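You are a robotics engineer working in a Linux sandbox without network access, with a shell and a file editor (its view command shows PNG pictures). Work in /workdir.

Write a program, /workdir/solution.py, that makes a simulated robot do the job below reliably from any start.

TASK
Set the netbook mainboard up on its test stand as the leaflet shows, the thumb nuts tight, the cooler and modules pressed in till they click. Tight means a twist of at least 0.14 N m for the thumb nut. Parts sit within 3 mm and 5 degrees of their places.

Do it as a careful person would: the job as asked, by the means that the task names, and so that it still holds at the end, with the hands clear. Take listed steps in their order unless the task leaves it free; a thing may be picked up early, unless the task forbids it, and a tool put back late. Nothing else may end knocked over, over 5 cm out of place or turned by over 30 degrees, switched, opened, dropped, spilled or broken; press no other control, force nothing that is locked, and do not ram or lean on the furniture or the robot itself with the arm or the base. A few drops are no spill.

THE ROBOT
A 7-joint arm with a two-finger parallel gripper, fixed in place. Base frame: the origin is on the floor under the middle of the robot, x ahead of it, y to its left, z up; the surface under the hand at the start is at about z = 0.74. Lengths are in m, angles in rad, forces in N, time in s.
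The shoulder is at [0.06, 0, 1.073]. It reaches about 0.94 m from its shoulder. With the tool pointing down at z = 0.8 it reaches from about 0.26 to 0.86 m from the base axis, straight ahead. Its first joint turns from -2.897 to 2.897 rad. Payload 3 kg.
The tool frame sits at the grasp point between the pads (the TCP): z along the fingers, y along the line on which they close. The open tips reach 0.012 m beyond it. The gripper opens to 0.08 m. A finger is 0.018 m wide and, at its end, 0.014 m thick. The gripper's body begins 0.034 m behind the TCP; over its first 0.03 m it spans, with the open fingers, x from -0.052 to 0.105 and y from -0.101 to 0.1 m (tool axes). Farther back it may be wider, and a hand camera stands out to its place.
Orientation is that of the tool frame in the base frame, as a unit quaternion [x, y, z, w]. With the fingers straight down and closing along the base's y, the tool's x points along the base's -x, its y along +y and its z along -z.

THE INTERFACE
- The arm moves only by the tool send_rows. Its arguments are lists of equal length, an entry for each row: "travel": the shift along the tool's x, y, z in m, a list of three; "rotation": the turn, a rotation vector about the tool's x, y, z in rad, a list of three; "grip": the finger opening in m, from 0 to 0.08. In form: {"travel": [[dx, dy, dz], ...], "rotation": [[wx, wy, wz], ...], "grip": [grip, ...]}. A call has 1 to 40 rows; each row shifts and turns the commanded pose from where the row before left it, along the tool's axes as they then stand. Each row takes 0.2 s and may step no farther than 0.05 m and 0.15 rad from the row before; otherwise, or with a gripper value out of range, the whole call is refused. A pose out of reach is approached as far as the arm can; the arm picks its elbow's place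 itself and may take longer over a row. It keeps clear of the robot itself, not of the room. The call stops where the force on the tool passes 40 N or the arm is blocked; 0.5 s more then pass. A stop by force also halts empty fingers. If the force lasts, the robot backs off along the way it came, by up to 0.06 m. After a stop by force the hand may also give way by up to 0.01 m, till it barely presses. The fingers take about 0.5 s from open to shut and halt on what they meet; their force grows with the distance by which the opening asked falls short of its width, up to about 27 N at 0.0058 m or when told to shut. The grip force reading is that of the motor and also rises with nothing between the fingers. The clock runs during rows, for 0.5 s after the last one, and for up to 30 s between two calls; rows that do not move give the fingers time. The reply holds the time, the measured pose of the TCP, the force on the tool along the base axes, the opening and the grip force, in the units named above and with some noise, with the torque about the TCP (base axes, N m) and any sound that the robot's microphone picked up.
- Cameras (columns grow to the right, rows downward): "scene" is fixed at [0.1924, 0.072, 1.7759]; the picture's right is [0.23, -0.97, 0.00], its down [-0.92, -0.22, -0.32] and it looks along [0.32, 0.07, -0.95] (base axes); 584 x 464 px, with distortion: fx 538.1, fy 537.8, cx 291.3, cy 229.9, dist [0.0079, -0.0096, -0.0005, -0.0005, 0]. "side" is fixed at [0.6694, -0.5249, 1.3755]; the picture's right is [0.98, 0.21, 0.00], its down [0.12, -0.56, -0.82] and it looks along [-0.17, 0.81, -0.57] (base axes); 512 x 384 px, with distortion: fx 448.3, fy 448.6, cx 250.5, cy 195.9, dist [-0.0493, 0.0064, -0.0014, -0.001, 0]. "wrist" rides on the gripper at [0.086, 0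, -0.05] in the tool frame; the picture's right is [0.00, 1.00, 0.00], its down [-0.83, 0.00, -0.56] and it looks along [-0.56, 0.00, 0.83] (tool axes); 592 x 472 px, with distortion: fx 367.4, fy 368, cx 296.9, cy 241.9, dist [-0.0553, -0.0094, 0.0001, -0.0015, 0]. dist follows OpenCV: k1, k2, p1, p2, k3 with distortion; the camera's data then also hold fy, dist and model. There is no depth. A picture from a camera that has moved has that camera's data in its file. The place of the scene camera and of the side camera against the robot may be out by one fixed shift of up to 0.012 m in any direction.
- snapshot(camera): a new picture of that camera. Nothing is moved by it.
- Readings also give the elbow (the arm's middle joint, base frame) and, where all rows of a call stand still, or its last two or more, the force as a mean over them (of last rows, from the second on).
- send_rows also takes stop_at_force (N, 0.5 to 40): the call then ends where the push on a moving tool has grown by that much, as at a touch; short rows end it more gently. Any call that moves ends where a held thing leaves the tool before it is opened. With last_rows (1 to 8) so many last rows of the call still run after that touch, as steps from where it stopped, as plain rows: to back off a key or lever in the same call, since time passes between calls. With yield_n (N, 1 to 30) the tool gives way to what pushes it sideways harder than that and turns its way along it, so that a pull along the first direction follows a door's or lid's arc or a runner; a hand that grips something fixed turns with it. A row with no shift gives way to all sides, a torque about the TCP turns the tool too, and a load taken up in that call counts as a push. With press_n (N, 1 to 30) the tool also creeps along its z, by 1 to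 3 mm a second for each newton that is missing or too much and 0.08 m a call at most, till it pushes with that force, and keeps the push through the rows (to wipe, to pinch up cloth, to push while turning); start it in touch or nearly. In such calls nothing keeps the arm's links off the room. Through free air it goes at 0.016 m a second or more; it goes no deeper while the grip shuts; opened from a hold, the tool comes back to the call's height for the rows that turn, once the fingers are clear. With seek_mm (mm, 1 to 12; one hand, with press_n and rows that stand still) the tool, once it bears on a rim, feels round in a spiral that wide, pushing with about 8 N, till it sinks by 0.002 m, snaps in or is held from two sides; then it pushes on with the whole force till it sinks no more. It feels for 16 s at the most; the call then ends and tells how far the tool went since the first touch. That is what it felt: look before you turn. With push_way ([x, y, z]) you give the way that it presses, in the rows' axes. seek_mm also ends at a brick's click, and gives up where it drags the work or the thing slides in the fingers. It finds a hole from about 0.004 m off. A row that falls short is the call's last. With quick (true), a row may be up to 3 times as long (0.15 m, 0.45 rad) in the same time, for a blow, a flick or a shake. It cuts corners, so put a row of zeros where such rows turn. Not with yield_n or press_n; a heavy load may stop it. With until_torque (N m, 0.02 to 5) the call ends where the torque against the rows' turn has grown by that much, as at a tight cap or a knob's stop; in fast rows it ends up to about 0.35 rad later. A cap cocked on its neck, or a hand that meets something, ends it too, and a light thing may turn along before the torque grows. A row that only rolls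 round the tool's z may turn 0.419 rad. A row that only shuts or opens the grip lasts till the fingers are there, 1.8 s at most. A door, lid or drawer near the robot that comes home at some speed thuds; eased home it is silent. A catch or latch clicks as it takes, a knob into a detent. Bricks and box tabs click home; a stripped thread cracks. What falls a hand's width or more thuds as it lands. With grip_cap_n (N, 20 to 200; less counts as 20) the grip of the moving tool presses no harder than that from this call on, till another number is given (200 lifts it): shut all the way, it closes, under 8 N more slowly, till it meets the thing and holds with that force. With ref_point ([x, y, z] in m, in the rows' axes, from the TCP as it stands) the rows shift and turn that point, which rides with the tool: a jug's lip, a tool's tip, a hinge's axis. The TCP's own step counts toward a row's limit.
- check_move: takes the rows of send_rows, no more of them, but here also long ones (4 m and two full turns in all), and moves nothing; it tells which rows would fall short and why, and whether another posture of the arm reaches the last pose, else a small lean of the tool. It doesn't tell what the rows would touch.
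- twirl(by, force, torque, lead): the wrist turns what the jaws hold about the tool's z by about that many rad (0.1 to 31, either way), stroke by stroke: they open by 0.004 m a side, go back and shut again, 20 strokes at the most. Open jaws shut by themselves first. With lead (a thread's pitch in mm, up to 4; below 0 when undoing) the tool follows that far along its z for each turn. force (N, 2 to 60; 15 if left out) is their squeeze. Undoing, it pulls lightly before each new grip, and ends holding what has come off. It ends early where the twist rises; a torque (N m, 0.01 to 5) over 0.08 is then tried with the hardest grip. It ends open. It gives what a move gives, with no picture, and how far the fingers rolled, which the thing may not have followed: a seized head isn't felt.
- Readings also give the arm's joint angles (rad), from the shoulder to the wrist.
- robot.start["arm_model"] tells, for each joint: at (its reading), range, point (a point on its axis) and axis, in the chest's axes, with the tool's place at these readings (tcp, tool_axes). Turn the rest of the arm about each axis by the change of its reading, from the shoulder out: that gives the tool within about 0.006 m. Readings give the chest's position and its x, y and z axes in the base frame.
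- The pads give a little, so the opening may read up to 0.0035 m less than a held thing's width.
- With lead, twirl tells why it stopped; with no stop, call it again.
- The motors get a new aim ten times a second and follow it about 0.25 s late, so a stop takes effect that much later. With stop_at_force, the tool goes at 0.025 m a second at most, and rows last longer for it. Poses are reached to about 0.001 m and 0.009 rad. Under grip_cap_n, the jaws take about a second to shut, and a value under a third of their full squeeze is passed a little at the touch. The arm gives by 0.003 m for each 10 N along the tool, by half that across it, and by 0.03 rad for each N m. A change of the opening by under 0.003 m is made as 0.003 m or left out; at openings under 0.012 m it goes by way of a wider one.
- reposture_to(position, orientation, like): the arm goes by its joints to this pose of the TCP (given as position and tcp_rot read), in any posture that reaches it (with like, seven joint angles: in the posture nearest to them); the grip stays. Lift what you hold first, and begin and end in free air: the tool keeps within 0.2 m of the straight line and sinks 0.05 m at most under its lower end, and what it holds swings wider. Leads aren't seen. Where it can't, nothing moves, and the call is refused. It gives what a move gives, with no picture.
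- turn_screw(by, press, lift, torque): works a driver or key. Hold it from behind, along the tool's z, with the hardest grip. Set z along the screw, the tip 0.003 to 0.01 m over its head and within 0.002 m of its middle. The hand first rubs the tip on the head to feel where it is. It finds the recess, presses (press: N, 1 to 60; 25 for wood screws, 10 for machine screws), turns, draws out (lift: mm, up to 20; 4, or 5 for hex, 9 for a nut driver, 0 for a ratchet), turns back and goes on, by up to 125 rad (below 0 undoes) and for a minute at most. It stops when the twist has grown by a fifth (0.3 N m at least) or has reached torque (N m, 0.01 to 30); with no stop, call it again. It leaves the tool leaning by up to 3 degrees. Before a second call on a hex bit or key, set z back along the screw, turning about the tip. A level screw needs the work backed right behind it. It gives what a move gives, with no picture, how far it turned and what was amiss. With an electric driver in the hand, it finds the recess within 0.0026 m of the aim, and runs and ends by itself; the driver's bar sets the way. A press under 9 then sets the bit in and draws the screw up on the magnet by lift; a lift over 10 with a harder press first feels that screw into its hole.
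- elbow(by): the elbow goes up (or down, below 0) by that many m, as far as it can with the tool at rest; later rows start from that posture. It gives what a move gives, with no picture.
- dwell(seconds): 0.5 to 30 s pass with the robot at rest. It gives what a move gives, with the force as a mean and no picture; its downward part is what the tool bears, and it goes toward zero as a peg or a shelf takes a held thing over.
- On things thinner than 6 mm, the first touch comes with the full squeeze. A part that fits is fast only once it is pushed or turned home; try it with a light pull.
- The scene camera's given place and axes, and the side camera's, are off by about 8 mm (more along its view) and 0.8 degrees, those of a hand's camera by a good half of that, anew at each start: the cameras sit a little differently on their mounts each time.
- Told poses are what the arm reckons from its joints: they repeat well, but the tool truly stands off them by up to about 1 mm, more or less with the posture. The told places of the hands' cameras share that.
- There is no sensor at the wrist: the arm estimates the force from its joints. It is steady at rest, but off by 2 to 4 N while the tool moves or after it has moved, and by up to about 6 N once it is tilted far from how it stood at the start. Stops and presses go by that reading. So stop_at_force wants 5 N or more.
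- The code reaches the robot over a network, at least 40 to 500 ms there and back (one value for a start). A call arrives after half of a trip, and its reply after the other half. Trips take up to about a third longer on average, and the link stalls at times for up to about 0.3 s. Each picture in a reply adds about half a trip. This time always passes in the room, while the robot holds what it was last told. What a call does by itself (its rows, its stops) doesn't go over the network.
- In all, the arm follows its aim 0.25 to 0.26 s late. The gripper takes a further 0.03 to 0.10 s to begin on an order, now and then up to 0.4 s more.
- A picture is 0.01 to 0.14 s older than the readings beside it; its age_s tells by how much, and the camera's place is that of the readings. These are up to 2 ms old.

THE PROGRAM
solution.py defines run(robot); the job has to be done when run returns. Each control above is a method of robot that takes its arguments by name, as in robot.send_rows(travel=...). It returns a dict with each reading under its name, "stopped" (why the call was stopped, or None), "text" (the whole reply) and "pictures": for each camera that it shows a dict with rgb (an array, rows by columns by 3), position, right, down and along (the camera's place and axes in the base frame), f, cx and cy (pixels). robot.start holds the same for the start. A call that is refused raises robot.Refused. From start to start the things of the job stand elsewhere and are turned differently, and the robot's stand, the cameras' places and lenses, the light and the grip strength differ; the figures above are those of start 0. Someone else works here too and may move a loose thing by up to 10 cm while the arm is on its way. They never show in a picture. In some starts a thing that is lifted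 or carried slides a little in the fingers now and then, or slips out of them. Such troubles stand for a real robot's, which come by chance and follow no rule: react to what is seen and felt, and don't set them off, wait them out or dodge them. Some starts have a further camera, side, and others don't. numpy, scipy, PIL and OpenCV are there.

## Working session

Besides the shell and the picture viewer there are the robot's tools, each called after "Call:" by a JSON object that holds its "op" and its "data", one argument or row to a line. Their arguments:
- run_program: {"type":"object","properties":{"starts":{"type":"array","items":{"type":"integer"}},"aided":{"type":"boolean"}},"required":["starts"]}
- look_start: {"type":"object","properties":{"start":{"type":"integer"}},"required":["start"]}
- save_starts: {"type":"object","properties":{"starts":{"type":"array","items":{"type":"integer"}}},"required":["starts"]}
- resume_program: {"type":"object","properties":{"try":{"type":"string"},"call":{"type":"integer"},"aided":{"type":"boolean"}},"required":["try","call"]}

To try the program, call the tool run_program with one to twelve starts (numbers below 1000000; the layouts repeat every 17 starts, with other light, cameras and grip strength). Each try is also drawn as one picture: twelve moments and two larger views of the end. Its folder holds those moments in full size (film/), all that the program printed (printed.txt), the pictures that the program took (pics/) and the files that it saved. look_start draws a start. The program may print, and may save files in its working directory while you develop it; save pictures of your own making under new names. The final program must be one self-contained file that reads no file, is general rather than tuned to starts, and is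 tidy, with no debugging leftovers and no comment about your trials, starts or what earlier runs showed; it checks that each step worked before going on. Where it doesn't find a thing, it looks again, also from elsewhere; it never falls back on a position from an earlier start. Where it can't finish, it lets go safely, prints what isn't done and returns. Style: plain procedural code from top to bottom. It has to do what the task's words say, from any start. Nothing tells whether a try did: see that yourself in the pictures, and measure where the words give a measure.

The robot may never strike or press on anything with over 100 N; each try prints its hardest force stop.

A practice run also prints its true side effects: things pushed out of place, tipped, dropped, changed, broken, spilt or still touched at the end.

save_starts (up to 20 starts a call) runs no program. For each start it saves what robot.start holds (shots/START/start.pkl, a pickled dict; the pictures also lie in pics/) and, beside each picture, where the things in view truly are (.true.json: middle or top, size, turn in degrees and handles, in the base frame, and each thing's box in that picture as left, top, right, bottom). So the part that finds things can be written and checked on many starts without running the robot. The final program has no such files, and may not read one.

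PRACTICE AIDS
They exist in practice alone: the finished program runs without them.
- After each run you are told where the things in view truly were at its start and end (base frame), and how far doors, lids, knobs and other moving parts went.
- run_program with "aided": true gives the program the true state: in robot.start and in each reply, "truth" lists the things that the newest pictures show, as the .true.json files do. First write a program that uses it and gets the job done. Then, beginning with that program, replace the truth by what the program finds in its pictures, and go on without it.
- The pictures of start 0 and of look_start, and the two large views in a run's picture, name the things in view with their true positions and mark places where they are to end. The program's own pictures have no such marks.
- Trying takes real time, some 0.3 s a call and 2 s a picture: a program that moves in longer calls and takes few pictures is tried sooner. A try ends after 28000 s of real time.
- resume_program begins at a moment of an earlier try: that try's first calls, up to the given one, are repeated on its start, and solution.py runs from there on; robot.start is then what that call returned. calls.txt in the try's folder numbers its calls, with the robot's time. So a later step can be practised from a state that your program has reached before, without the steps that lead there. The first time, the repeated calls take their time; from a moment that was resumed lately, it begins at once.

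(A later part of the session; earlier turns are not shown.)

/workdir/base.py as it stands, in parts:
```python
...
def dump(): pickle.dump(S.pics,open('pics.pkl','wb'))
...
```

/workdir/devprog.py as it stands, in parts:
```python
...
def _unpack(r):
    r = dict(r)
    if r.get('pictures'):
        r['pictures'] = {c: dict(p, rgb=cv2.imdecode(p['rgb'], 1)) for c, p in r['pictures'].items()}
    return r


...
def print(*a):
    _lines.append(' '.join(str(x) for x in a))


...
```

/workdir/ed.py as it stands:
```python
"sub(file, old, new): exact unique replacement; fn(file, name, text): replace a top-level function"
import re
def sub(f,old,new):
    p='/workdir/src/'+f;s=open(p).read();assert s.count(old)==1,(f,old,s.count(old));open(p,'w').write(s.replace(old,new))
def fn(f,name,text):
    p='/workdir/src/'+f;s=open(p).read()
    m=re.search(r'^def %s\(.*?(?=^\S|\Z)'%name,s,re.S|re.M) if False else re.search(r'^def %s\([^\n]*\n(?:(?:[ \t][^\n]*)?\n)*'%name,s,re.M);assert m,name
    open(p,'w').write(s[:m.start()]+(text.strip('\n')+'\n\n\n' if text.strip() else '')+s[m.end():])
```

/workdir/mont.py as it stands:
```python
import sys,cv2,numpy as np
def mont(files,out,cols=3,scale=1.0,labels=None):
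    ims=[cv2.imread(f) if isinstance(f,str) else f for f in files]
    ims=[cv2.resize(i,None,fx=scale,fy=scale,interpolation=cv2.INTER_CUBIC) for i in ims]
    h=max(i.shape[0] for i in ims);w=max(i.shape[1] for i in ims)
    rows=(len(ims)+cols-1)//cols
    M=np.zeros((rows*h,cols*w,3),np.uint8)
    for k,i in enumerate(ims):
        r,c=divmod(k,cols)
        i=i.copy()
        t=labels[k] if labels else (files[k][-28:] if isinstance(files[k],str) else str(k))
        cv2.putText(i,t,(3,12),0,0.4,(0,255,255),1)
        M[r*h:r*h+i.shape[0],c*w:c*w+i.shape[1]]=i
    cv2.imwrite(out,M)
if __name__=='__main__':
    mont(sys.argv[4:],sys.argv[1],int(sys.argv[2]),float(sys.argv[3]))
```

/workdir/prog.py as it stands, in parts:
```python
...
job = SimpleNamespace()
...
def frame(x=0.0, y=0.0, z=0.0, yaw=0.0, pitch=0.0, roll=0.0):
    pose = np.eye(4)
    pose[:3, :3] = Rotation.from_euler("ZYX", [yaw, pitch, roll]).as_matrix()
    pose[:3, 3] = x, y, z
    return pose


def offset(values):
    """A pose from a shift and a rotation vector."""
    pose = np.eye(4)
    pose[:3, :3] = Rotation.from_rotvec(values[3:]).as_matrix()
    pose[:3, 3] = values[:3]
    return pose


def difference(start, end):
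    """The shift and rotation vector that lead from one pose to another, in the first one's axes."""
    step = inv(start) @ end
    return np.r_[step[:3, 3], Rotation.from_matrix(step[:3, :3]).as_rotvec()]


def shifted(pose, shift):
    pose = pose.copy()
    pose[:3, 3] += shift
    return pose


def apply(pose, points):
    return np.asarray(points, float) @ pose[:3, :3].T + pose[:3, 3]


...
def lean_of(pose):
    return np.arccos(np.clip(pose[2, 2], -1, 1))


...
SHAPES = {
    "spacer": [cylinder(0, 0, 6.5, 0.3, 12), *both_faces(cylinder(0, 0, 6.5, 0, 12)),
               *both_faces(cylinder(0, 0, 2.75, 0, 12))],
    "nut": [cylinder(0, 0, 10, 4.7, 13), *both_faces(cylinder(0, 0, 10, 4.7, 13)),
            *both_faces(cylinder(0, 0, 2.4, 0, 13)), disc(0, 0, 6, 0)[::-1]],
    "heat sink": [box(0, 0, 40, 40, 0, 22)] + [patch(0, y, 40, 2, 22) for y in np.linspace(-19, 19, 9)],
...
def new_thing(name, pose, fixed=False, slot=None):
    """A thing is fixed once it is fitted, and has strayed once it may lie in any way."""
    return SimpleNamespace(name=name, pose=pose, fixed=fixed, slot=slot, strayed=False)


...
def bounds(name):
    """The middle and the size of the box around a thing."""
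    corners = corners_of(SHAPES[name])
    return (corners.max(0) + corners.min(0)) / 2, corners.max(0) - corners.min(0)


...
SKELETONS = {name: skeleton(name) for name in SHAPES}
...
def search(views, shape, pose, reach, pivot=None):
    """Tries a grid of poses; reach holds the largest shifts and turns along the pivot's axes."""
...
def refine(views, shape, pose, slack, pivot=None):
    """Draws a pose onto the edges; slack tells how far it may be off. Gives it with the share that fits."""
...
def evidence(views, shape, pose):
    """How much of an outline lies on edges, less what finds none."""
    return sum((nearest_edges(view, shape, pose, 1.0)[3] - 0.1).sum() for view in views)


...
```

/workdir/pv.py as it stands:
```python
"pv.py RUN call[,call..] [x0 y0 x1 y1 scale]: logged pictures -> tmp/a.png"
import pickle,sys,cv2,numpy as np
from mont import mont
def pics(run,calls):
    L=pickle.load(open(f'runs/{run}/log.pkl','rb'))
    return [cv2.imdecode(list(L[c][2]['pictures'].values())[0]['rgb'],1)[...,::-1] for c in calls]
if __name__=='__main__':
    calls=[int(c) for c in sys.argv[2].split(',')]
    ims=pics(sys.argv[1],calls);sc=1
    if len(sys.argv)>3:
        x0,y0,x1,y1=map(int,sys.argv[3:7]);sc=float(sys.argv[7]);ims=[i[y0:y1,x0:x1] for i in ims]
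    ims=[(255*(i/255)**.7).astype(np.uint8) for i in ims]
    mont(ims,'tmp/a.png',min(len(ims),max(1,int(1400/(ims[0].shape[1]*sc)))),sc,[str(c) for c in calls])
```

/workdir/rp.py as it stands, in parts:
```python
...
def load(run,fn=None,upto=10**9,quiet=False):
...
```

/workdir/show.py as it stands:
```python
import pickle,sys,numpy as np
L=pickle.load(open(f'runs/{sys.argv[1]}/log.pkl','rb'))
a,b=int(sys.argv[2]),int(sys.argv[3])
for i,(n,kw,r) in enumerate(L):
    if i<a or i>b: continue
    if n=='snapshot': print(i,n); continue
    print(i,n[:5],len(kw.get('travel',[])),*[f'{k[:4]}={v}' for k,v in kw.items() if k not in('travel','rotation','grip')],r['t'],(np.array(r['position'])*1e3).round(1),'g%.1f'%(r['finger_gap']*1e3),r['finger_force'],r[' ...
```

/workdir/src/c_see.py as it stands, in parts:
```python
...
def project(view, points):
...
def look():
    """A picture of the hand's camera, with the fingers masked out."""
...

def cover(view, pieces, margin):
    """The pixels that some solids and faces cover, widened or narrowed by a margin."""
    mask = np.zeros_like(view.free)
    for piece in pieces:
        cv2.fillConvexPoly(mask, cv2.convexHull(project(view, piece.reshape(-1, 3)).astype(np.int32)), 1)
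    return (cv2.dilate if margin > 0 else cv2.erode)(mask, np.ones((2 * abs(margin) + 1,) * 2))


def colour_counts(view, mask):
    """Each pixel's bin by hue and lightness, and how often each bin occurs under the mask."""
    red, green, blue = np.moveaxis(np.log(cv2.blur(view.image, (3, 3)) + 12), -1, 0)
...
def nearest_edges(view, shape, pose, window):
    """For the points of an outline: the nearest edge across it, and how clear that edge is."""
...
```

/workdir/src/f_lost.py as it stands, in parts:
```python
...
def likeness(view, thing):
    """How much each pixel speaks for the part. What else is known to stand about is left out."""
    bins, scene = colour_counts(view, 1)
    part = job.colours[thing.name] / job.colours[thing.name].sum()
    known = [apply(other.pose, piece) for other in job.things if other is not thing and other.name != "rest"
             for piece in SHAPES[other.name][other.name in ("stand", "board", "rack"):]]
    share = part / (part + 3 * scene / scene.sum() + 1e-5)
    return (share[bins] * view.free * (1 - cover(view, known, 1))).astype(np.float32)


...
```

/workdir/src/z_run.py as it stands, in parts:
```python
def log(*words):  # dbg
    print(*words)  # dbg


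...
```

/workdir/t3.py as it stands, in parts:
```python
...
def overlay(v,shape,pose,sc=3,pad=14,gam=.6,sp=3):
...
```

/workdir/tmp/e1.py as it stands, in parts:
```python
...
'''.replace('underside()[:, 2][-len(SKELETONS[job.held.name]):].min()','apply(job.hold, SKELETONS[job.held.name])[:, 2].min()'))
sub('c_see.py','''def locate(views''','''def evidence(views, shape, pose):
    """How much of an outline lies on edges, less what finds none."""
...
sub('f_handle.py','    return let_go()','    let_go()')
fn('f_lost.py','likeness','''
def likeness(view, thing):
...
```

```bash
cd /workdir; python3 show.py 025_start47 177 179 t;  python3 show.py 025_start52 136 138 t; sed -n '/^heat sink t/,/^fan t/p' runs/025_start53/out.txt | grep -vE "colour|sight|place" | head -16 | cut -c1-150; python3 show.py 025_start53 858 869;  python3 pv.py 025_start57 157,163 && echo ok
```

```text
177 send_ 1 288.9 [443.7 535.2 824.2] g48.2 0.0 [1.0, -0.4, 1.1] [0.12, 0.1, 0.07]  
178 send_ 12 stop=8 292.0 [443.9 535.7 786.4] g48.2 0.1 [1.1, 1.0, 1.0] [0.07, -0.12, -0.02] stopped in row 12: the force on the tool changed by as much  
179 send_ 1 292.9 [443.4 535.1 787.1] g54.1 0.0 [0.2, 0.5, 1.2] [0.1, -0.12, 0.11]  
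136 send_ 1 245.3 [384.3 436.4 825.1] g48.3 0.1 [-1.1, 1.4, -1.5] [-0.16, -0.19, -0.05]  
137 send_ 12 stop=8 248.4 [383.5 436.3 787.3] g48.3 0.1 [-0.2, -0.8, 1.6] [-0.09, 0.05, -0.07] stopped in row 12: the force on the tool changed by as much  
138 send_ 1 249.6 [383.5 436.2 787.2] g54.1 0.0 [0.3, 0.1, -0.2] [-0.11, 0.06, -0.1]  
heat sink t 1862 call 853
  grasp tilt 0.0 spin -0.10 open 52 direct True q [0.197, 0.632, -0.166, 1.819, 0.162, 0.703, -0.003]
  close [-0.2 -0.5 -0.8  0.   0.   0. ] fit 0.76 0.75
  gap 39.9 21.3 [-0.4  0.   1.2]
  hold near [ 0.8  0.4 -0.5 -0.3 -0.6 -0.1] 458 far [-2.3 -3.5 15.2] 617 SLID call 861
  hold near [ 0.8 -0.1 -0.4 -0.   1.1 -0.2] 547 far [-3.1  4.8 14.9] 928 SLID call 868
  lower err [ 0.2 -0. ] end [-0.2 -0.4  7. ] F [-1.6, -0.4, -0.3] True
  hold near [-0.6 -0.   0.8  0.  -0.  -0.1] 927 far [-5.5  1.9 -0.9] 886  call 876
  lower err [0.4 0.3] end [0.2 0.1 6.5] F [-1.5, 1.4, 1.4] True
  hold near [-0.5 -0.2  0.2 -0.1 -0.1  0.2] 918 far [-5.4  0.9 -2.7] 730  call 884
  lower err [-0.1 -0.2] end [-0.1 -0.2  6.4] F [-0.4, 0.1, 0.4] True
  hold near [-0.2  0.5  0.1  0.1  0.   0.1] 916 far [-5.4  1.4 -0.8] 886  call 892
  lower err [ 0.2 -0. ] end [ 0.  -0.   6.7] F [-1.1, 1.7, 0.1] True
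  hold near [-0.  -0.2  0.1 -0.1 -1.4 -0.4] 705 far [-6.8  1.3 -2.7] 733  call 900
Trying again: the heat sink did not go on.
heat sink t 1921 call 901
858 send_ 1 1873.8 [709.   27.4 762.8] g39.9 21.3 [-1.6, 0.0, 1.6]   
859 send_ 6 1875.6 [709.1  27.6 772.5] g39.9 20.7 [-1.1, -0.4, -1.5]   
860 send_ 27 1881.8 [580.2 360.6 803.2] g39.9 21.3 [-2.0, -0.8, -2.3]   
861 snapshot
862 send_ 3 stop=8 1883.7 [579.6 359.6 795.5] g39.9 21.5 [0.8, -0.7, -0.7]   
863 send_ 2 stop=7 1884.7 [579.8 359.3 792.7] g39.9 21.0 [0.5, -0.3, -0.9]   
864 send_ 1 stop=7 1885.6 [579.7 360.  791.2] g39.9 21.4 [2.8, -3.7, -0.2]   
865 send_ 1 stop=7 1886.5 [579.2 359.2 790.2] g39.9 21.3 [1.4, 0.5, -0.6]   
866 send_ 1 stop=7 1887.6 [579.4 359.3 789.7] g39.9 21.6 [0.9, 0.5, 0.2]  stopped in row 1: the force on the tool changed by as much a 
867 send_ 2 1888.7 [579.  359.5 792.8] g39.9 21.5 [0.3, 1.1, -1.3]   
868 snapshot
869 send_ 3 stop=8 1890.5 [574.7 355.4 797.8] g39.9 20.5 [-0.2, 2.3, -2.5]   
ok
```

View /workdir/tmp/a.png

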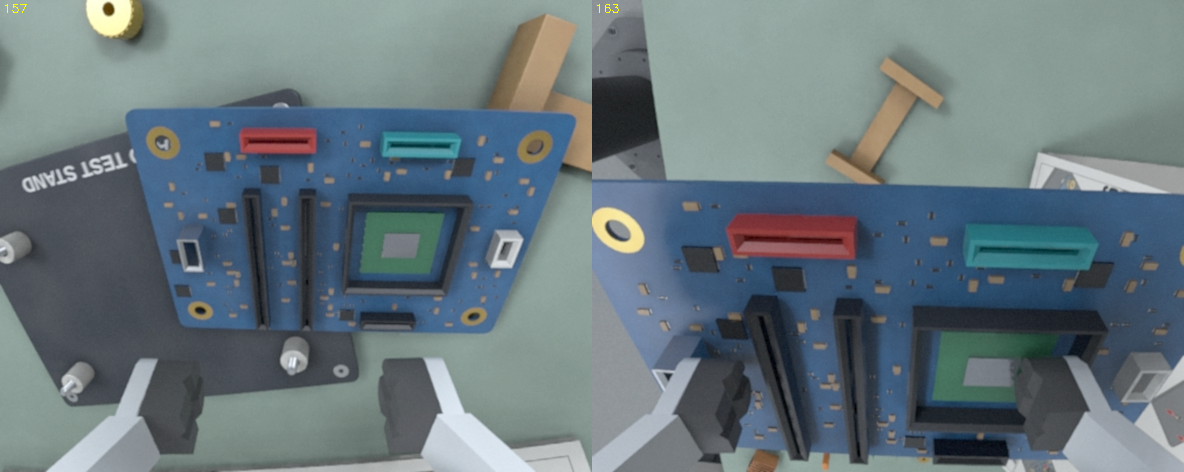

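```bash
cd /workdir; python3 - <<'E'
import pickle,numpy as np
L=pickle.load(open('runs/025_start53/log.pkl','rb'))
for i in range(857,871):
    r=L[i][2];t=[t for t in r.get('truth',[]) if 'sink' in t['name']]
    print(i,L[i][0][:4],r.get('tcp_rot'),[(x['centre'],x['yaw'],x['tilt']) for x in t])
L=pickle.load(open('runs/025_start57/log.pkl','rb'))
for i in (135,137,157,159,160,161,162):
    r=L[i][2];t=[t for t in r.get('truth',[]) if 'mainb' in t['name']]
    print(i,L[i][0][:4],r.get('tcp_rot'),[(x['centre'],x['yaw'],x['tilt']) for x in t])
E
```

```text
857 snap None [([0.709, 0.027, 0.751], -93.0, 0)]
858 send [0.027, 1.0, -0.001, 0.003] [([0.709, 0.027, 0.751], -93.0, 0)]
859 send [0.027, 1.0, -0.001, 0.003] [([0.71, 0.027, 0.761], -93.0, 0)]
860 send [-0.378, 0.926, 0.001, 0.003] [([0.581, 0.361, 0.791], -45.0, 0)]
861 snap None [([0.581, 0.361, 0.792], -45.0, 0)]
862 send [-0.374, 0.917, 0.051, 0.127] [([0.582, 0.362, 0.784], -46.0, 15)]
863 send [-0.374, 0.917, 0.05, 0.126] [([0.583, 0.361, 0.781], -46.0, 15)]
864 send [-0.378, 0.916, 0.051, 0.126] [([0.582, 0.362, 0.78], -45.0, 15)]
865 send [-0.376, 0.916, 0.05, 0.126] [([0.582, 0.361, 0.779], -45.0, 15)]
866 send [-0.377, 0.916, 0.051, 0.125] [([0.582, 0.362, 0.778], -45.0, 15)]
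867 send [-0.377, 0.916, 0.051, 0.126] [([0.582, 0.362, 0.782], -45.0, 15)]
868 snap None [([0.582, 0.362, 0.782], -45.0, 15)]
869 send [-0.363, 0.894, 0.098, 0.244] [([0.58, 0.36, 0.788], -46.0, 30)]
870 send [-0.363, 0.894, 0.097, 0.244] [([0.58, 0.36, 0.785], -46.0, 30)]
135 send [-0.151, 0.989, 0.002, 0.0] [([0.386, 0.513, 0.779], -73.0, 0)]
137 send [-0.296, 0.955, 0.001, -0.001] [([0.48, 0.439, 0.768], -58.0, 15)]
157 snap None [([0.48, 0.439, 0.768], -58.0, 15)]
159 send [-0.265, 0.956, -0.087, -0.095] [([0.481, 0.44, 0.768], -58.0, 14)]
160 send [-0.265, 0.955, -0.089, -0.096] [([0.485, 0.436, 0.768], -59.0, 14)]
161 send [-0.265, 0.955, -0.088, -0.095] [([0.489, 0.431, 0.768], -59.0, 14)]
162 send [0.341, 0.937, 0.024, -0.068] [([0.406, 0.508, 1.053], -131.0, 9)]
```

```bash
cd /workdir
cat > t8.py <<'E'
"t8.py RUN.. : collect in-hand samples by replay -> tmp/h_RUN.pkl"
import sys,pickle,copy,rp,devprog as P
run=sys.argv[1];out=[];old=P.measure_hold
def mh():
    j=P.job;d=dict(run=run,name=j.held.name,pose=j.tool@j.hold,tool=j.tool,gap=j.gap,eye=j.eye,colours=j.colours[j.held.name].copy(),things=copy.deepcopy(j.things),call=len(j.robot.log))
    old();d['reply']=j.robot.log[-1][2];d['truth']=d['reply']['truth'];out.append(d)
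P.measure_hold=mh;P.checkpoint=lambda:None
rp.load(run,quiet=True);pickle.dump(out,open(f'tmp/h_{run}.pkl','wb'));print(run,len(out))
E
nproc; time (for s in 41 43 46 47 52 53 57; do echo 025_start$s; done | OMP_NUM_THREADS=1 xargs -P4 -n1 timeout 550 python3 t8.py 2>&1 | tail -12)
```

```text
2
025_start46 19
025_start41 19
025_start43 8
xargs: timeout: terminated by signal 9
025_start57 4
025_start47 8
025_start53 81
real	5m49.431s
user	9m45.250s
sys	0m19.778s
```

```bash
cd /workdir; python3 - <<'E'
from ed import *
fn('c_see.py','cover','''
def cover(view, pieces, margin):
    """The pixels that some solids and faces cover, widened or narrowed by a margin."""
    mask = np.zeros_like(view.free)
    for piece in pieces:
        points = piece[apply(inv(view.pose), piece)[..., 2] > 20]
        if len(points):
            cv2.fillConvexPoly(mask, cv2.convexHull(project(view, points).astype(np.int32)), 1)
    return (cv2.dilate if margin > 0 else cv2.erode)(mask, np.ones((2 * abs(margin) + 1,) * 2))
''')
sub('f_lost.py','''             for piece in SHAPES[other.name][other.name in ("stand", "board", "rack"):]]''','''             for piece in ([SKELETONS["leaflet"]] if other.name == "leaflet"
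                           else SHAPES[other.name][other.name in ("stand", "board", "rack"):])]''')
E
./build; cat > t9.py <<'E'
import pickle,builtins,copy,sys,glob
from t3 import *
pr=builtins.print
H=[d for f in sorted(glob.glob('tmp/h_*.pkl')) for d in pickle.load(open(f,'rb'))]
def view_of(d,held=True):
    P.job.robot=SimpleNamespace(snapshot=lambda camera:P._unpack(d['reply']),log=[0]);P.job.eye,P.job.tool,P.job.gap=d['eye'],d['tool'],d['gap']
    job.things=d['things'];job.colours={d['name']:d['colours']};job.held=new_thing(d['name'],d['pose']);job.hold=inv(d['tool'])@d['pose']
    v=look();v.tool=d['tool'];return v
def true_err(d):
    c=apply(d['pose'],bounds(d['name'])[0]);t=min(d['truth'],key=lambda t:norm(np.array(t['centre'])*1e3-c))
    return inv(d['tool'])[:3,:3]@(np.array(t['centre'])*1e3-c),t['tilt']-57.3*lean_of(d['pose'])
if __name__=='__main__':
    ims=[];seen=set()
    for d in H:
        k=(d['run'],d['name'])
        if k in seen or d['run'][-2:] not in('41','46') or d['name'] in('board','nut','radio card','drive card'): continue
        seen.add(k);v=view_of(d);w=copy.copy(v)
        bins,scene=colour_counts(v,1);part=d['colours']/d['colours'].sum();sh=(part/(part+3*scene/scene.sum()+1e-5))[bins]*v.free
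        w.image=np.dstack([255*sh**1.6]*3).astype(np.float32)
        if d['run'][-2:]=='46' and d['name'] not in('spacer','clock battery'): continue
        ims+=[overlay(x,SHAPES[d['name']][:1],d['pose'],230,pad=25) for x in (v,w)]
    mont(ims,'tmp/a.png',6,1)
E
python3 t9.py && echo ok
```

```text
ok
```

View /workdir/tmp/a.png

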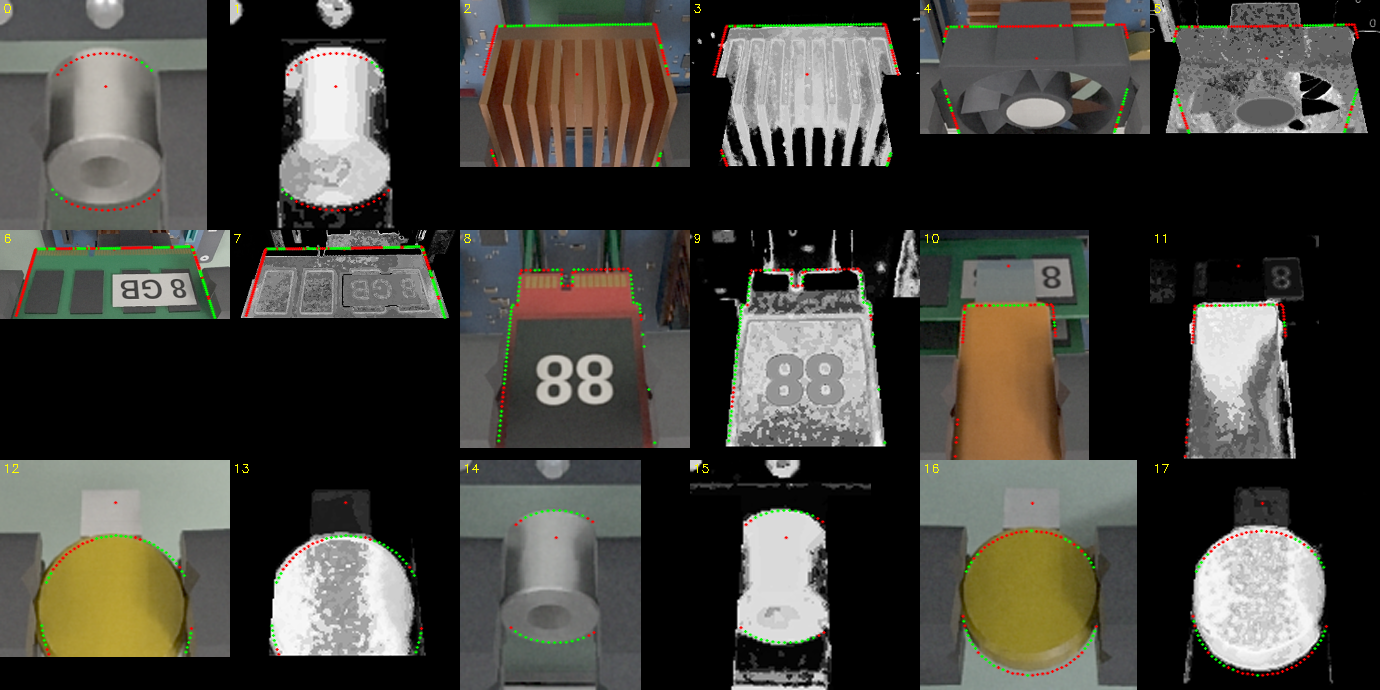

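```bash
cd /workdir; cat > t16.py <<'E'
from t9 import *
def hyp(v,name,e):
    T=v.tool;sh=SHAPES[name][:1 if name=='heat sink' else None];V=[v]
    near=refine(V,sh,search(V,sh,e,(2.5,0,0,0,0,0),T),(.7,.4,.4,.005,.02,.01),T)[0]
    far=refine(V,sh,search(V,sh,shifted(e,5*T[:3,2]),(6,0,10,0,.3,0),T),(1,.4,2,.005,.05,.01),T)[0]
    bins,scene=colour_counts(v,1);part=job.colours[name]/job.colours[name].sum();m=((part/(part+3*scene/scene.sum()+1e-5))[bins]-.25)*v.free
    area=lambda p:(m*cover(v,[apply(p,q) for q in SHAPES[name]],0)).sum()
    return near,far,evidence(V,sh,near),evidence(V,sh,far),area(near),area(far)
R=[];n={}
for d in H:
    k=(d['run'],d['name']);n[k]=n.get(k,0)+1
    if n[k]>(4 if d['name']=='spacer' else 2) or (d['name'] in('board','nut') and n[k]>1): continue
    te,tt=true_err(d)
    v=view_of(d);T=d['tool'];e=d['pose'];res=hyp(v,d['name'],e)
    D=lambda p,e=e:(difference(T,p@inv(e)@T)*[1,1,1,57,57,57])[[0,2,4]]
    base=res[0]
    sims=[]
    for off in ((0,0,-7,0,0,0),(0,0,0,0,.2,0)):
        e2=T@frame(z=6)@offset(np.array(off,float))@frame(z=-6)@inv(T)@base
        r=hyp(v,d['name'],e2);sims.append((norm((r[1]-base)[:3,3]),norm((r[0]-base)[:3,3]),*r[2:]))
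    R.append((d['run'][-2:],d['call'],d['name'],te,tt,D(res[0]),D(res[1]),res[2:],sims))
pickle.dump(R,open('tmp/R.pkl','wb'))
E
time timeout 560 python3 t16.py; cat > t17.py <<'E'
import pickle,numpy as np,collections
np.set_printoptions(precision=1,suppress=True)
R=pickle.load(open('tmp/R.pkl','rb'))
print(len(R))
for run,c,name,te,tt,dn,df,(en,ef,an,af),sims in R:
    if ef>1.05*en+4: print(run,c,name[:6],'true',te[[0,2]],round(tt),'near',dn,'far',df,'e %.0f %.0f a %.2f'%(en,ef,af/an))
for rule,f in (('old',lambda en,ef,an,af:ef>1.05*en+4),('1.2',lambda en,ef,an,af:ef>1.2*en+6),('1.3',lambda en,ef,an,af:ef>1.3*en+6),('1.2a',lambda en,ef,an,af:ef>1.2*en+6 and af>.97*an)):
    o=collections.defaultdict(lambda:[0,0,0,0])
    for r in R:
        q=o[r[2][:3]];q[0]+=1;q[1]+=f(*r[7])
        for k,s in enumerate(r[8]): q[2+k]+=(s[0] if f(*s[2:]) else s[1])<2
    print(rule,{k:tuple(int(x) for x in v) for k,v in o.items()})
E
python3 t17.py
```

```text
65
41 90 spacer true [1.1 1.4] 0 near [0.3 0.  1.1] far [-4.6 -4.2 21.2] e 29 57 a 0.93
41 98 spacer true [1.6 5. ] 14 near [ 2.1  0.2 -1.5] far [  2.3   3.9 -13.2] e 1 42 a 1.55
46 670 memory true [-0.7  6.3] 1 near [ 0.2 -0.3 -2.1] far [ 0.6  5.2 -0.7] e 72 247 a 1.32
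46 871 clock  true [41.3  6.4] -1 near [-2.   0.  -0.1] far [-5.3  1.3 -9.6] e 13 18 a 1.17
53 861 heat s true [-0.4 -1. ] 0 near [ 2.6  0.3 -0.8] far [-0.6 13.1 16.4] e 57 75 a 0.39
53 868 heat s true [-1.4  3.1] 15 near [-0.2  0.6  0. ] far [-0.9 11.4 14.6] e 58 84 a 0.17
53 1319 boot s true [-20.   26.9] 0 near [0.8 0.2 1.4] far [ 1.2  0.4 -3.4] e 48 61 a 1.02
old {'spa': (24, 2, 13, 18), 'boa': (5, 0, 5, 5), 'nut': (5, 0, 5, 4), 'hea': (4, 2, 0, 1), 'fan': (3, 0, 3, 3), 'mem': (6, 1, 5, 5), 'dri': (3, 0, 3, 3), 'rad': (3, 0, 3, 3), 'fau': (3, 0, 3, 3), 'boo': (4, 1, 2, 1), 'clo': (5, 1, 3, 4)}
1.2 {'spa': (24, 2, 13, 18), 'boa': (5, 0, 5, 5), 'nut': (5, 0, 5, 4), 'hea': (4, 2, 0, 1), 'fan': (3, 0, 3, 3), 'mem': (6, 1, 5, 5), 'dri': (3, 0, 3, 3), 'rad': (3, 0, 3, 2), 'fau': (3, 0, 3, 3), 'boo': (4, 0, 2, 0), 'clo': (5, 0, 3, 2)}
1.3 {'spa': (24, 2, 12, 18), 'boa': (5, 0, 5, 5), 'nut': (5, 0, 5, 4), 'hea': (4, 1, 0, 1), 'fan': (3, 0, 3, 3), 'mem': (6, 1, 5, 5), 'dri': (3, 0, 3, 3), 'rad': (3, 0, 3, 2), 'fau': (3, 0, 3, 2), 'boo': (4, 0, 2, 0), 'clo': (5, 0, 3, 2)}
1.2a {'spa': (24, 1, 11, 19), 'boa': (5, 0, 5, 5), 'nut': (5, 0, 5, 5), 'hea': (4, 0, 0, 1), 'fan': (3, 0, 2, 3), 'mem': (6, 1, 5, 3), 'dri': (3, 0, 0, 2), 'rad': (3, 0, 2, 2), 'fau': (3, 0, 3, 3), 'boo': (4, 0, 2, 0), 'clo': (5, 0, 3, 2)}
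real	0m27.882s
user	0m27.352s
sys	0m0.292s
```

```bash
cd /workdir; cat > t18.py <<'E'
from t9 import *
exec(open('t16.py').read().split('R=[]')[0].split('\n',1)[1])
ims=[]
for d in H:
    if (d['run'][-2:],d['call']) in (('41',90),('53',861),('46',871)):
        v=view_of(d);r=hyp(v,d['name'],d['pose']);sh=SHAPES[d['name']][:1 if 'sink' in d['name'] else None]
        ims+=[overlay(v,sh,p,380,pad=20) for p in (d['pose'],r[0],r[1])]
mont(ims,'tmp/a.png',3,1)
E
python3 t18.py && echo ok
```

```text
ok
```

View /workdir/tmp/a.png

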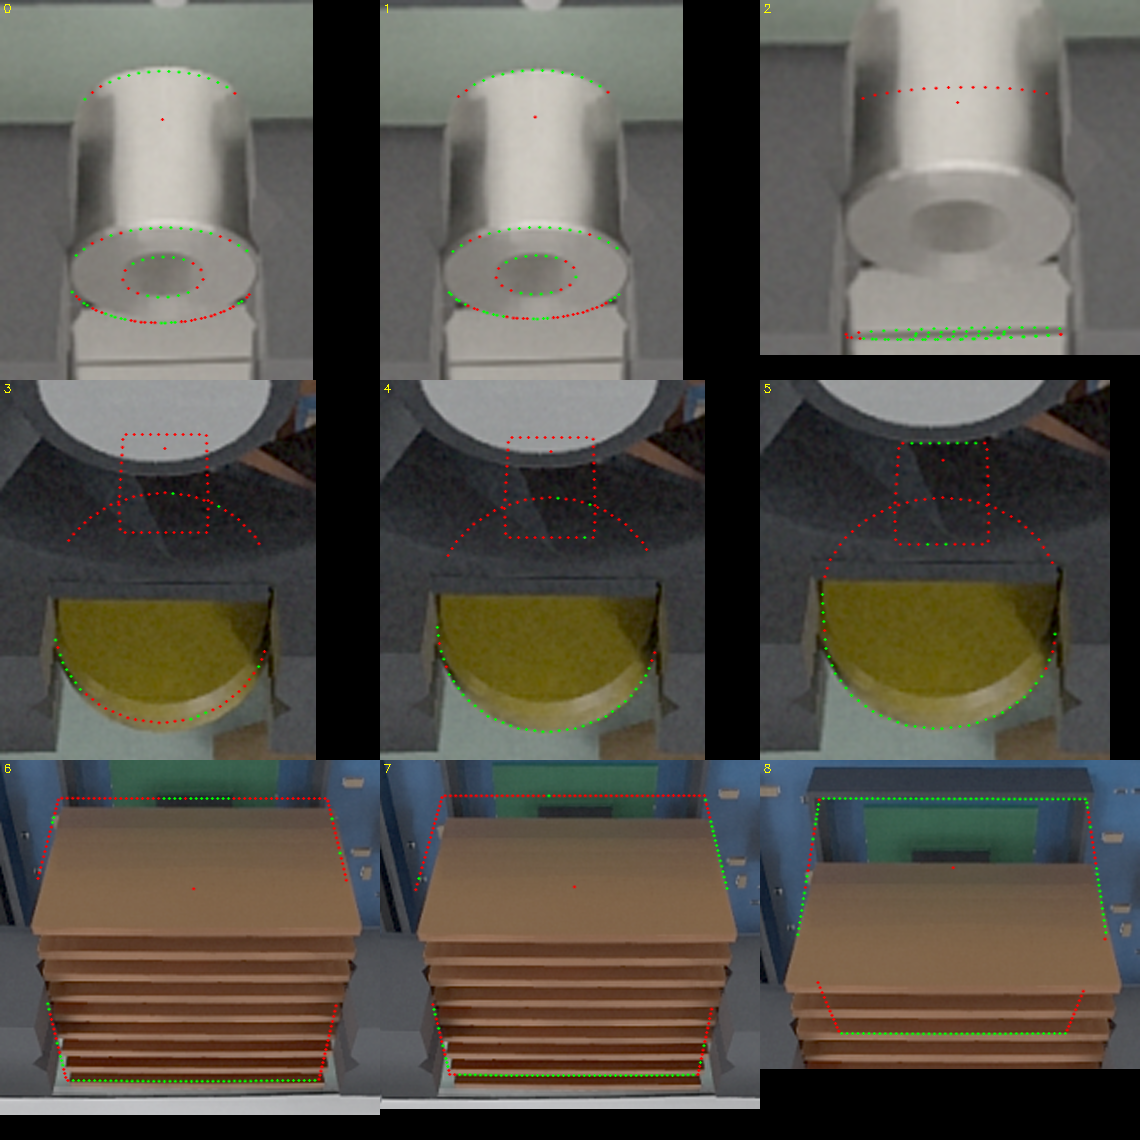

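```bash
cd /workdir; python3 - <<'E'
from ed import *
fn('c_see.py','evidence','''
def evidence(views, shape, pose):
    """How much of an outline lies on edges, less what finds none. Lines that coincide count once."""
    total = 0
    for view in views:
        _, _, pixels, clear = nearest_edges(view, shape, pose, 1.0)
        total += (clear[np.unique(np.round(pixels / 2.5), axis=0, return_index=True)[1]] - 0.1).sum()
    return total
''')
E
./build; cat > t16.py <<'E'
from t9 import *
def hyp(v,name,e):
    T=v.tool;sh=SHAPES[name][:1 if name=='heat sink' else None];V=[v]
    bins,scene=colour_counts(v,1);part=job.colours[name]/job.colours[name].sum();m=((part/(part+3*scene/scene.sum()+1e-5))[bins]*v.free).astype(np.float32)
    area=lambda p:((m-.25*v.free)*cover(v,[apply(p,q) for q in SHAPES[name]],0)).sum()
    tight=(.7,.4,.4,.005,.02,.01)
    C=[refine(V,sh,e@np.eye(4) if x==0 else shifted(e,x*T[:3,0]),tight,T)[0] for x in (0,-1.2,1.2,-2.4,2.4)]
    for reach in ((6,0,10,0,.3,0),):
        C.append(refine(V,sh,search(V,sh,shifted(e,5*T[:3,2]),reach,T),(1,.4,2,.005,.05,.01),T)[0])
    zs=[shifted(e,z*T[:3,2]) for z in range(-3,15)]
    C.append(refine(V,sh,max(zs,key=area),(1,.4,2,.005,.05,.01),T)[0])
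    return [(p,evidence(V,sh,p),area(p)) for p in C]
R=[];n={}
for d in H:
    k=(d['run'],d['name']);n[k]=n.get(k,0)+1
    if n[k]>(4 if d['name']=='spacer' else 1) or (d['run'][-2:],d['call']) in(('41',98),('46',670)): continue
    te,tt=true_err(d)
    v=view_of(d);T=d['tool'];e=d['pose'];res=hyp(v,d['name'],e)
    base=max(res[:5],key=lambda r:r[1]+.05*r[2])[0]
    sims=[hyp(v,d['name'],T@frame(z=6)@offset(np.array(off,float))@frame(z=-6)@inv(T)@base) for off in ((0,0,-7,0,0,0),(0,0,0,0,.2,0),(0,0,-3,0,-.15,0))]
    R.append((d['run'][-2:],d['call'],d['name'],te,T,e,base,res,sims))
pickle.dump(R,open('tmp/R.pkl','wb'))
E
time timeout 560 python3 t16.py; cat > t17.py <<'E'
import pickle,numpy as np,collections
from numpy.linalg import norm
np.set_printoptions(precision=1,suppress=True)
R=pickle.load(open('tmp/R.pkl','rb'))
def pick(C,lam,k,use=(5,6)):
    s=[c[1]+lam*c[2] for c in C];n=int(np.argmax(np.array(s[:5])-[0,1,1,2,2]));f=max(use,key=lambda i:s[i])
    return (f if s[f]-s[n]>k*max(C[n][1],0)+4 else n)
for lam,k,use in ((0,.1,(5,)),(.02,.1,(5,6)),(.02,.2,(5,6)),(.05,.1,(5,6)),(.05,.2,(5,6)),(.05,.2,(5,)),(.1,.2,(5,6))):
    o=collections.defaultdict(lambda:[0]*5)
    for run,c,name,te,T,e,base,res,sims in R:
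        q=o[name[:3]];q[0]+=1;q[1]+=norm((res[pick(res,lam,k,use)][0]-base)[:3,3])>1.2
        for j,s in enumerate(sims): q[2+j]+=norm((s[pick(s,lam,k,use)][0]-base)[:3,3])<2
    print(lam,k,use,' '.join('%s %d/%d/%d,%d,%d'%(k,*v) for k,v in o.items()),np.sum(list(o.values()),0))
for run,c,name,te,T,e,base,res,sims in R:
    d=T[:3,:3].T@(base-e)[:3,3]
    if norm(d)>1.1: print(run,c,name,'true',te,'base',d)
E
python3 t17.py
```

```text
0 0.1 (5,) spa 23/0/15,21,19 boa 5/0/5,5,5 nut 5/0/5,5,5 hea 3/0/0,0,2 fan 3/0/3,3,3 mem 2/0/2,2,2 dri 3/0/3,3,3 rad 3/0/3,3,3 fau 3/0/3,3,3 boo 3/0/2,1,1 clo 3/0/2,3,3 [56  0 43 49 49]
0.02 0.1 (5, 6) spa 23/0/19,22,21 boa 5/0/5,5,5 nut 5/0/5,5,5 hea 3/0/3,0,2 fan 3/0/3,3,3 mem 2/0/2,2,2 dri 3/0/3,3,3 rad 3/0/3,3,3 fau 3/0/3,3,3 boo 3/0/2,1,1 clo 3/0/3,3,3 [56  0 51 50 51]
0.02 0.2 (5, 6) spa 23/0/19,22,21 boa 5/0/5,5,5 nut 5/0/5,5,5 hea 3/0/3,0,2 fan 3/0/3,3,3 mem 2/0/2,2,2 dri 3/0/3,3,3 rad 3/0/3,3,3 fau 3/0/3,3,2 boo 3/0/2,1,1 clo 3/0/3,3,3 [56  0 51 50 50]
0.05 0.1 (5, 6) spa 23/0/19,23,21 boa 5/0/5,5,5 nut 5/0/5,5,5 hea 3/0/3,2,3 fan 3/0/3,3,3 mem 2/0/2,2,2 dri 3/0/3,3,3 rad 3/0/3,3,3 fau 3/0/3,3,3 boo 3/0/2,1,1 clo 3/0/3,3,3 [56  0 51 53 52]
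0.05 0.2 (5, 6) spa 23/0/18,23,21 boa 5/0/5,5,5 nut 5/0/5,5,5 hea 3/0/3,2,2 fan 3/0/3,3,3 mem 2/0/2,2,2 dri 3/0/3,3,3 rad 3/0/3,3,3 fau 3/0/3,2,2 boo 3/0/2,1,1 clo 3/0/3,3,3 [56  0 50 52 50]
0.05 0.2 (5,) spa 23/0/13,23,19 boa 5/0/5,5,5 nut 5/0/5,5,5 hea 3/0/0,2,2 fan 3/0/3,3,3 mem 2/0/2,2,2 dri 3/0/3,3,3 rad 3/0/3,3,3 fau 3/0/3,2,2 boo 3/0/2,1,1 clo 3/0/2,3,3 [56  0 41 52 48]
0.1 0.2 (5, 6) spa 23/0/18,23,21 boa 5/0/5,5,5 nut 5/0/5,5,5 hea 3/0/3,2,3 fan 3/0/3,3,3 mem 2/0/2,2,2 dri 3/0/2,3,2 rad 3/0/3,3,3 fau 3/0/3,2,2 boo 3/0/2,1,1 clo 3/0/2,3,3 [56  0 48 52 50]
41 965 boot stick true [-21.  -11.5  43.9] base [-1.  -0.6  0.8]
41 999 clock battery true [42.9  1.3 37.4] base [ 1.  -0.8 -0.1]
43 160 nut true [ 0.6 -0.6  0.7] base [ 1.4 -0.8 -0.3]
46 82 spacer true [0.9 0.3 0. ] base [-0.6 -0.8 -0.6]
46 124 spacer true [ 0.3 -0.  -0.8] base [-0.5 -0.7 -1.3]
46 605 heat sink true [ 0.8  0.  -0. ] base [ 1.2 -0.7 -0.3]
46 760 radio card true [-0.2  0.8  1.2] base [-1.1  0.1  0.1]
46 814 boot stick true [-22.5 -12.1  41.3] base [-1.6  0.1  0.2]
47 126 spacer true [-0.   0.4 -0.6] base [-0.9 -0.2 -0.7]
53 861 heat sink true [-0.4 -0.3 -1. ] base [ 0.   0.7 -0.9]
53 1261 radio card true [ 0.9 -0.2 -0.2] base [1.1 0.2 0.1]
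53 1283 fault display true [-0.1 -0.2  0.4] base [ 0.2  0.7 -0.9]
53 1311 boot stick true [-21.4 -11.   40.3] base [-2.3 -0.8 -0.3]
53 1376 clock battery true [40.8  0.1 39.4] base [-1.9 -0.3 -0.2]
57 99 spacer true [-0.2 -0.3 -1.2] base [ 0.2 -0.7 -1.2]
real	0m56.860s
user	0m55.532s
sys	0m0.329s
```

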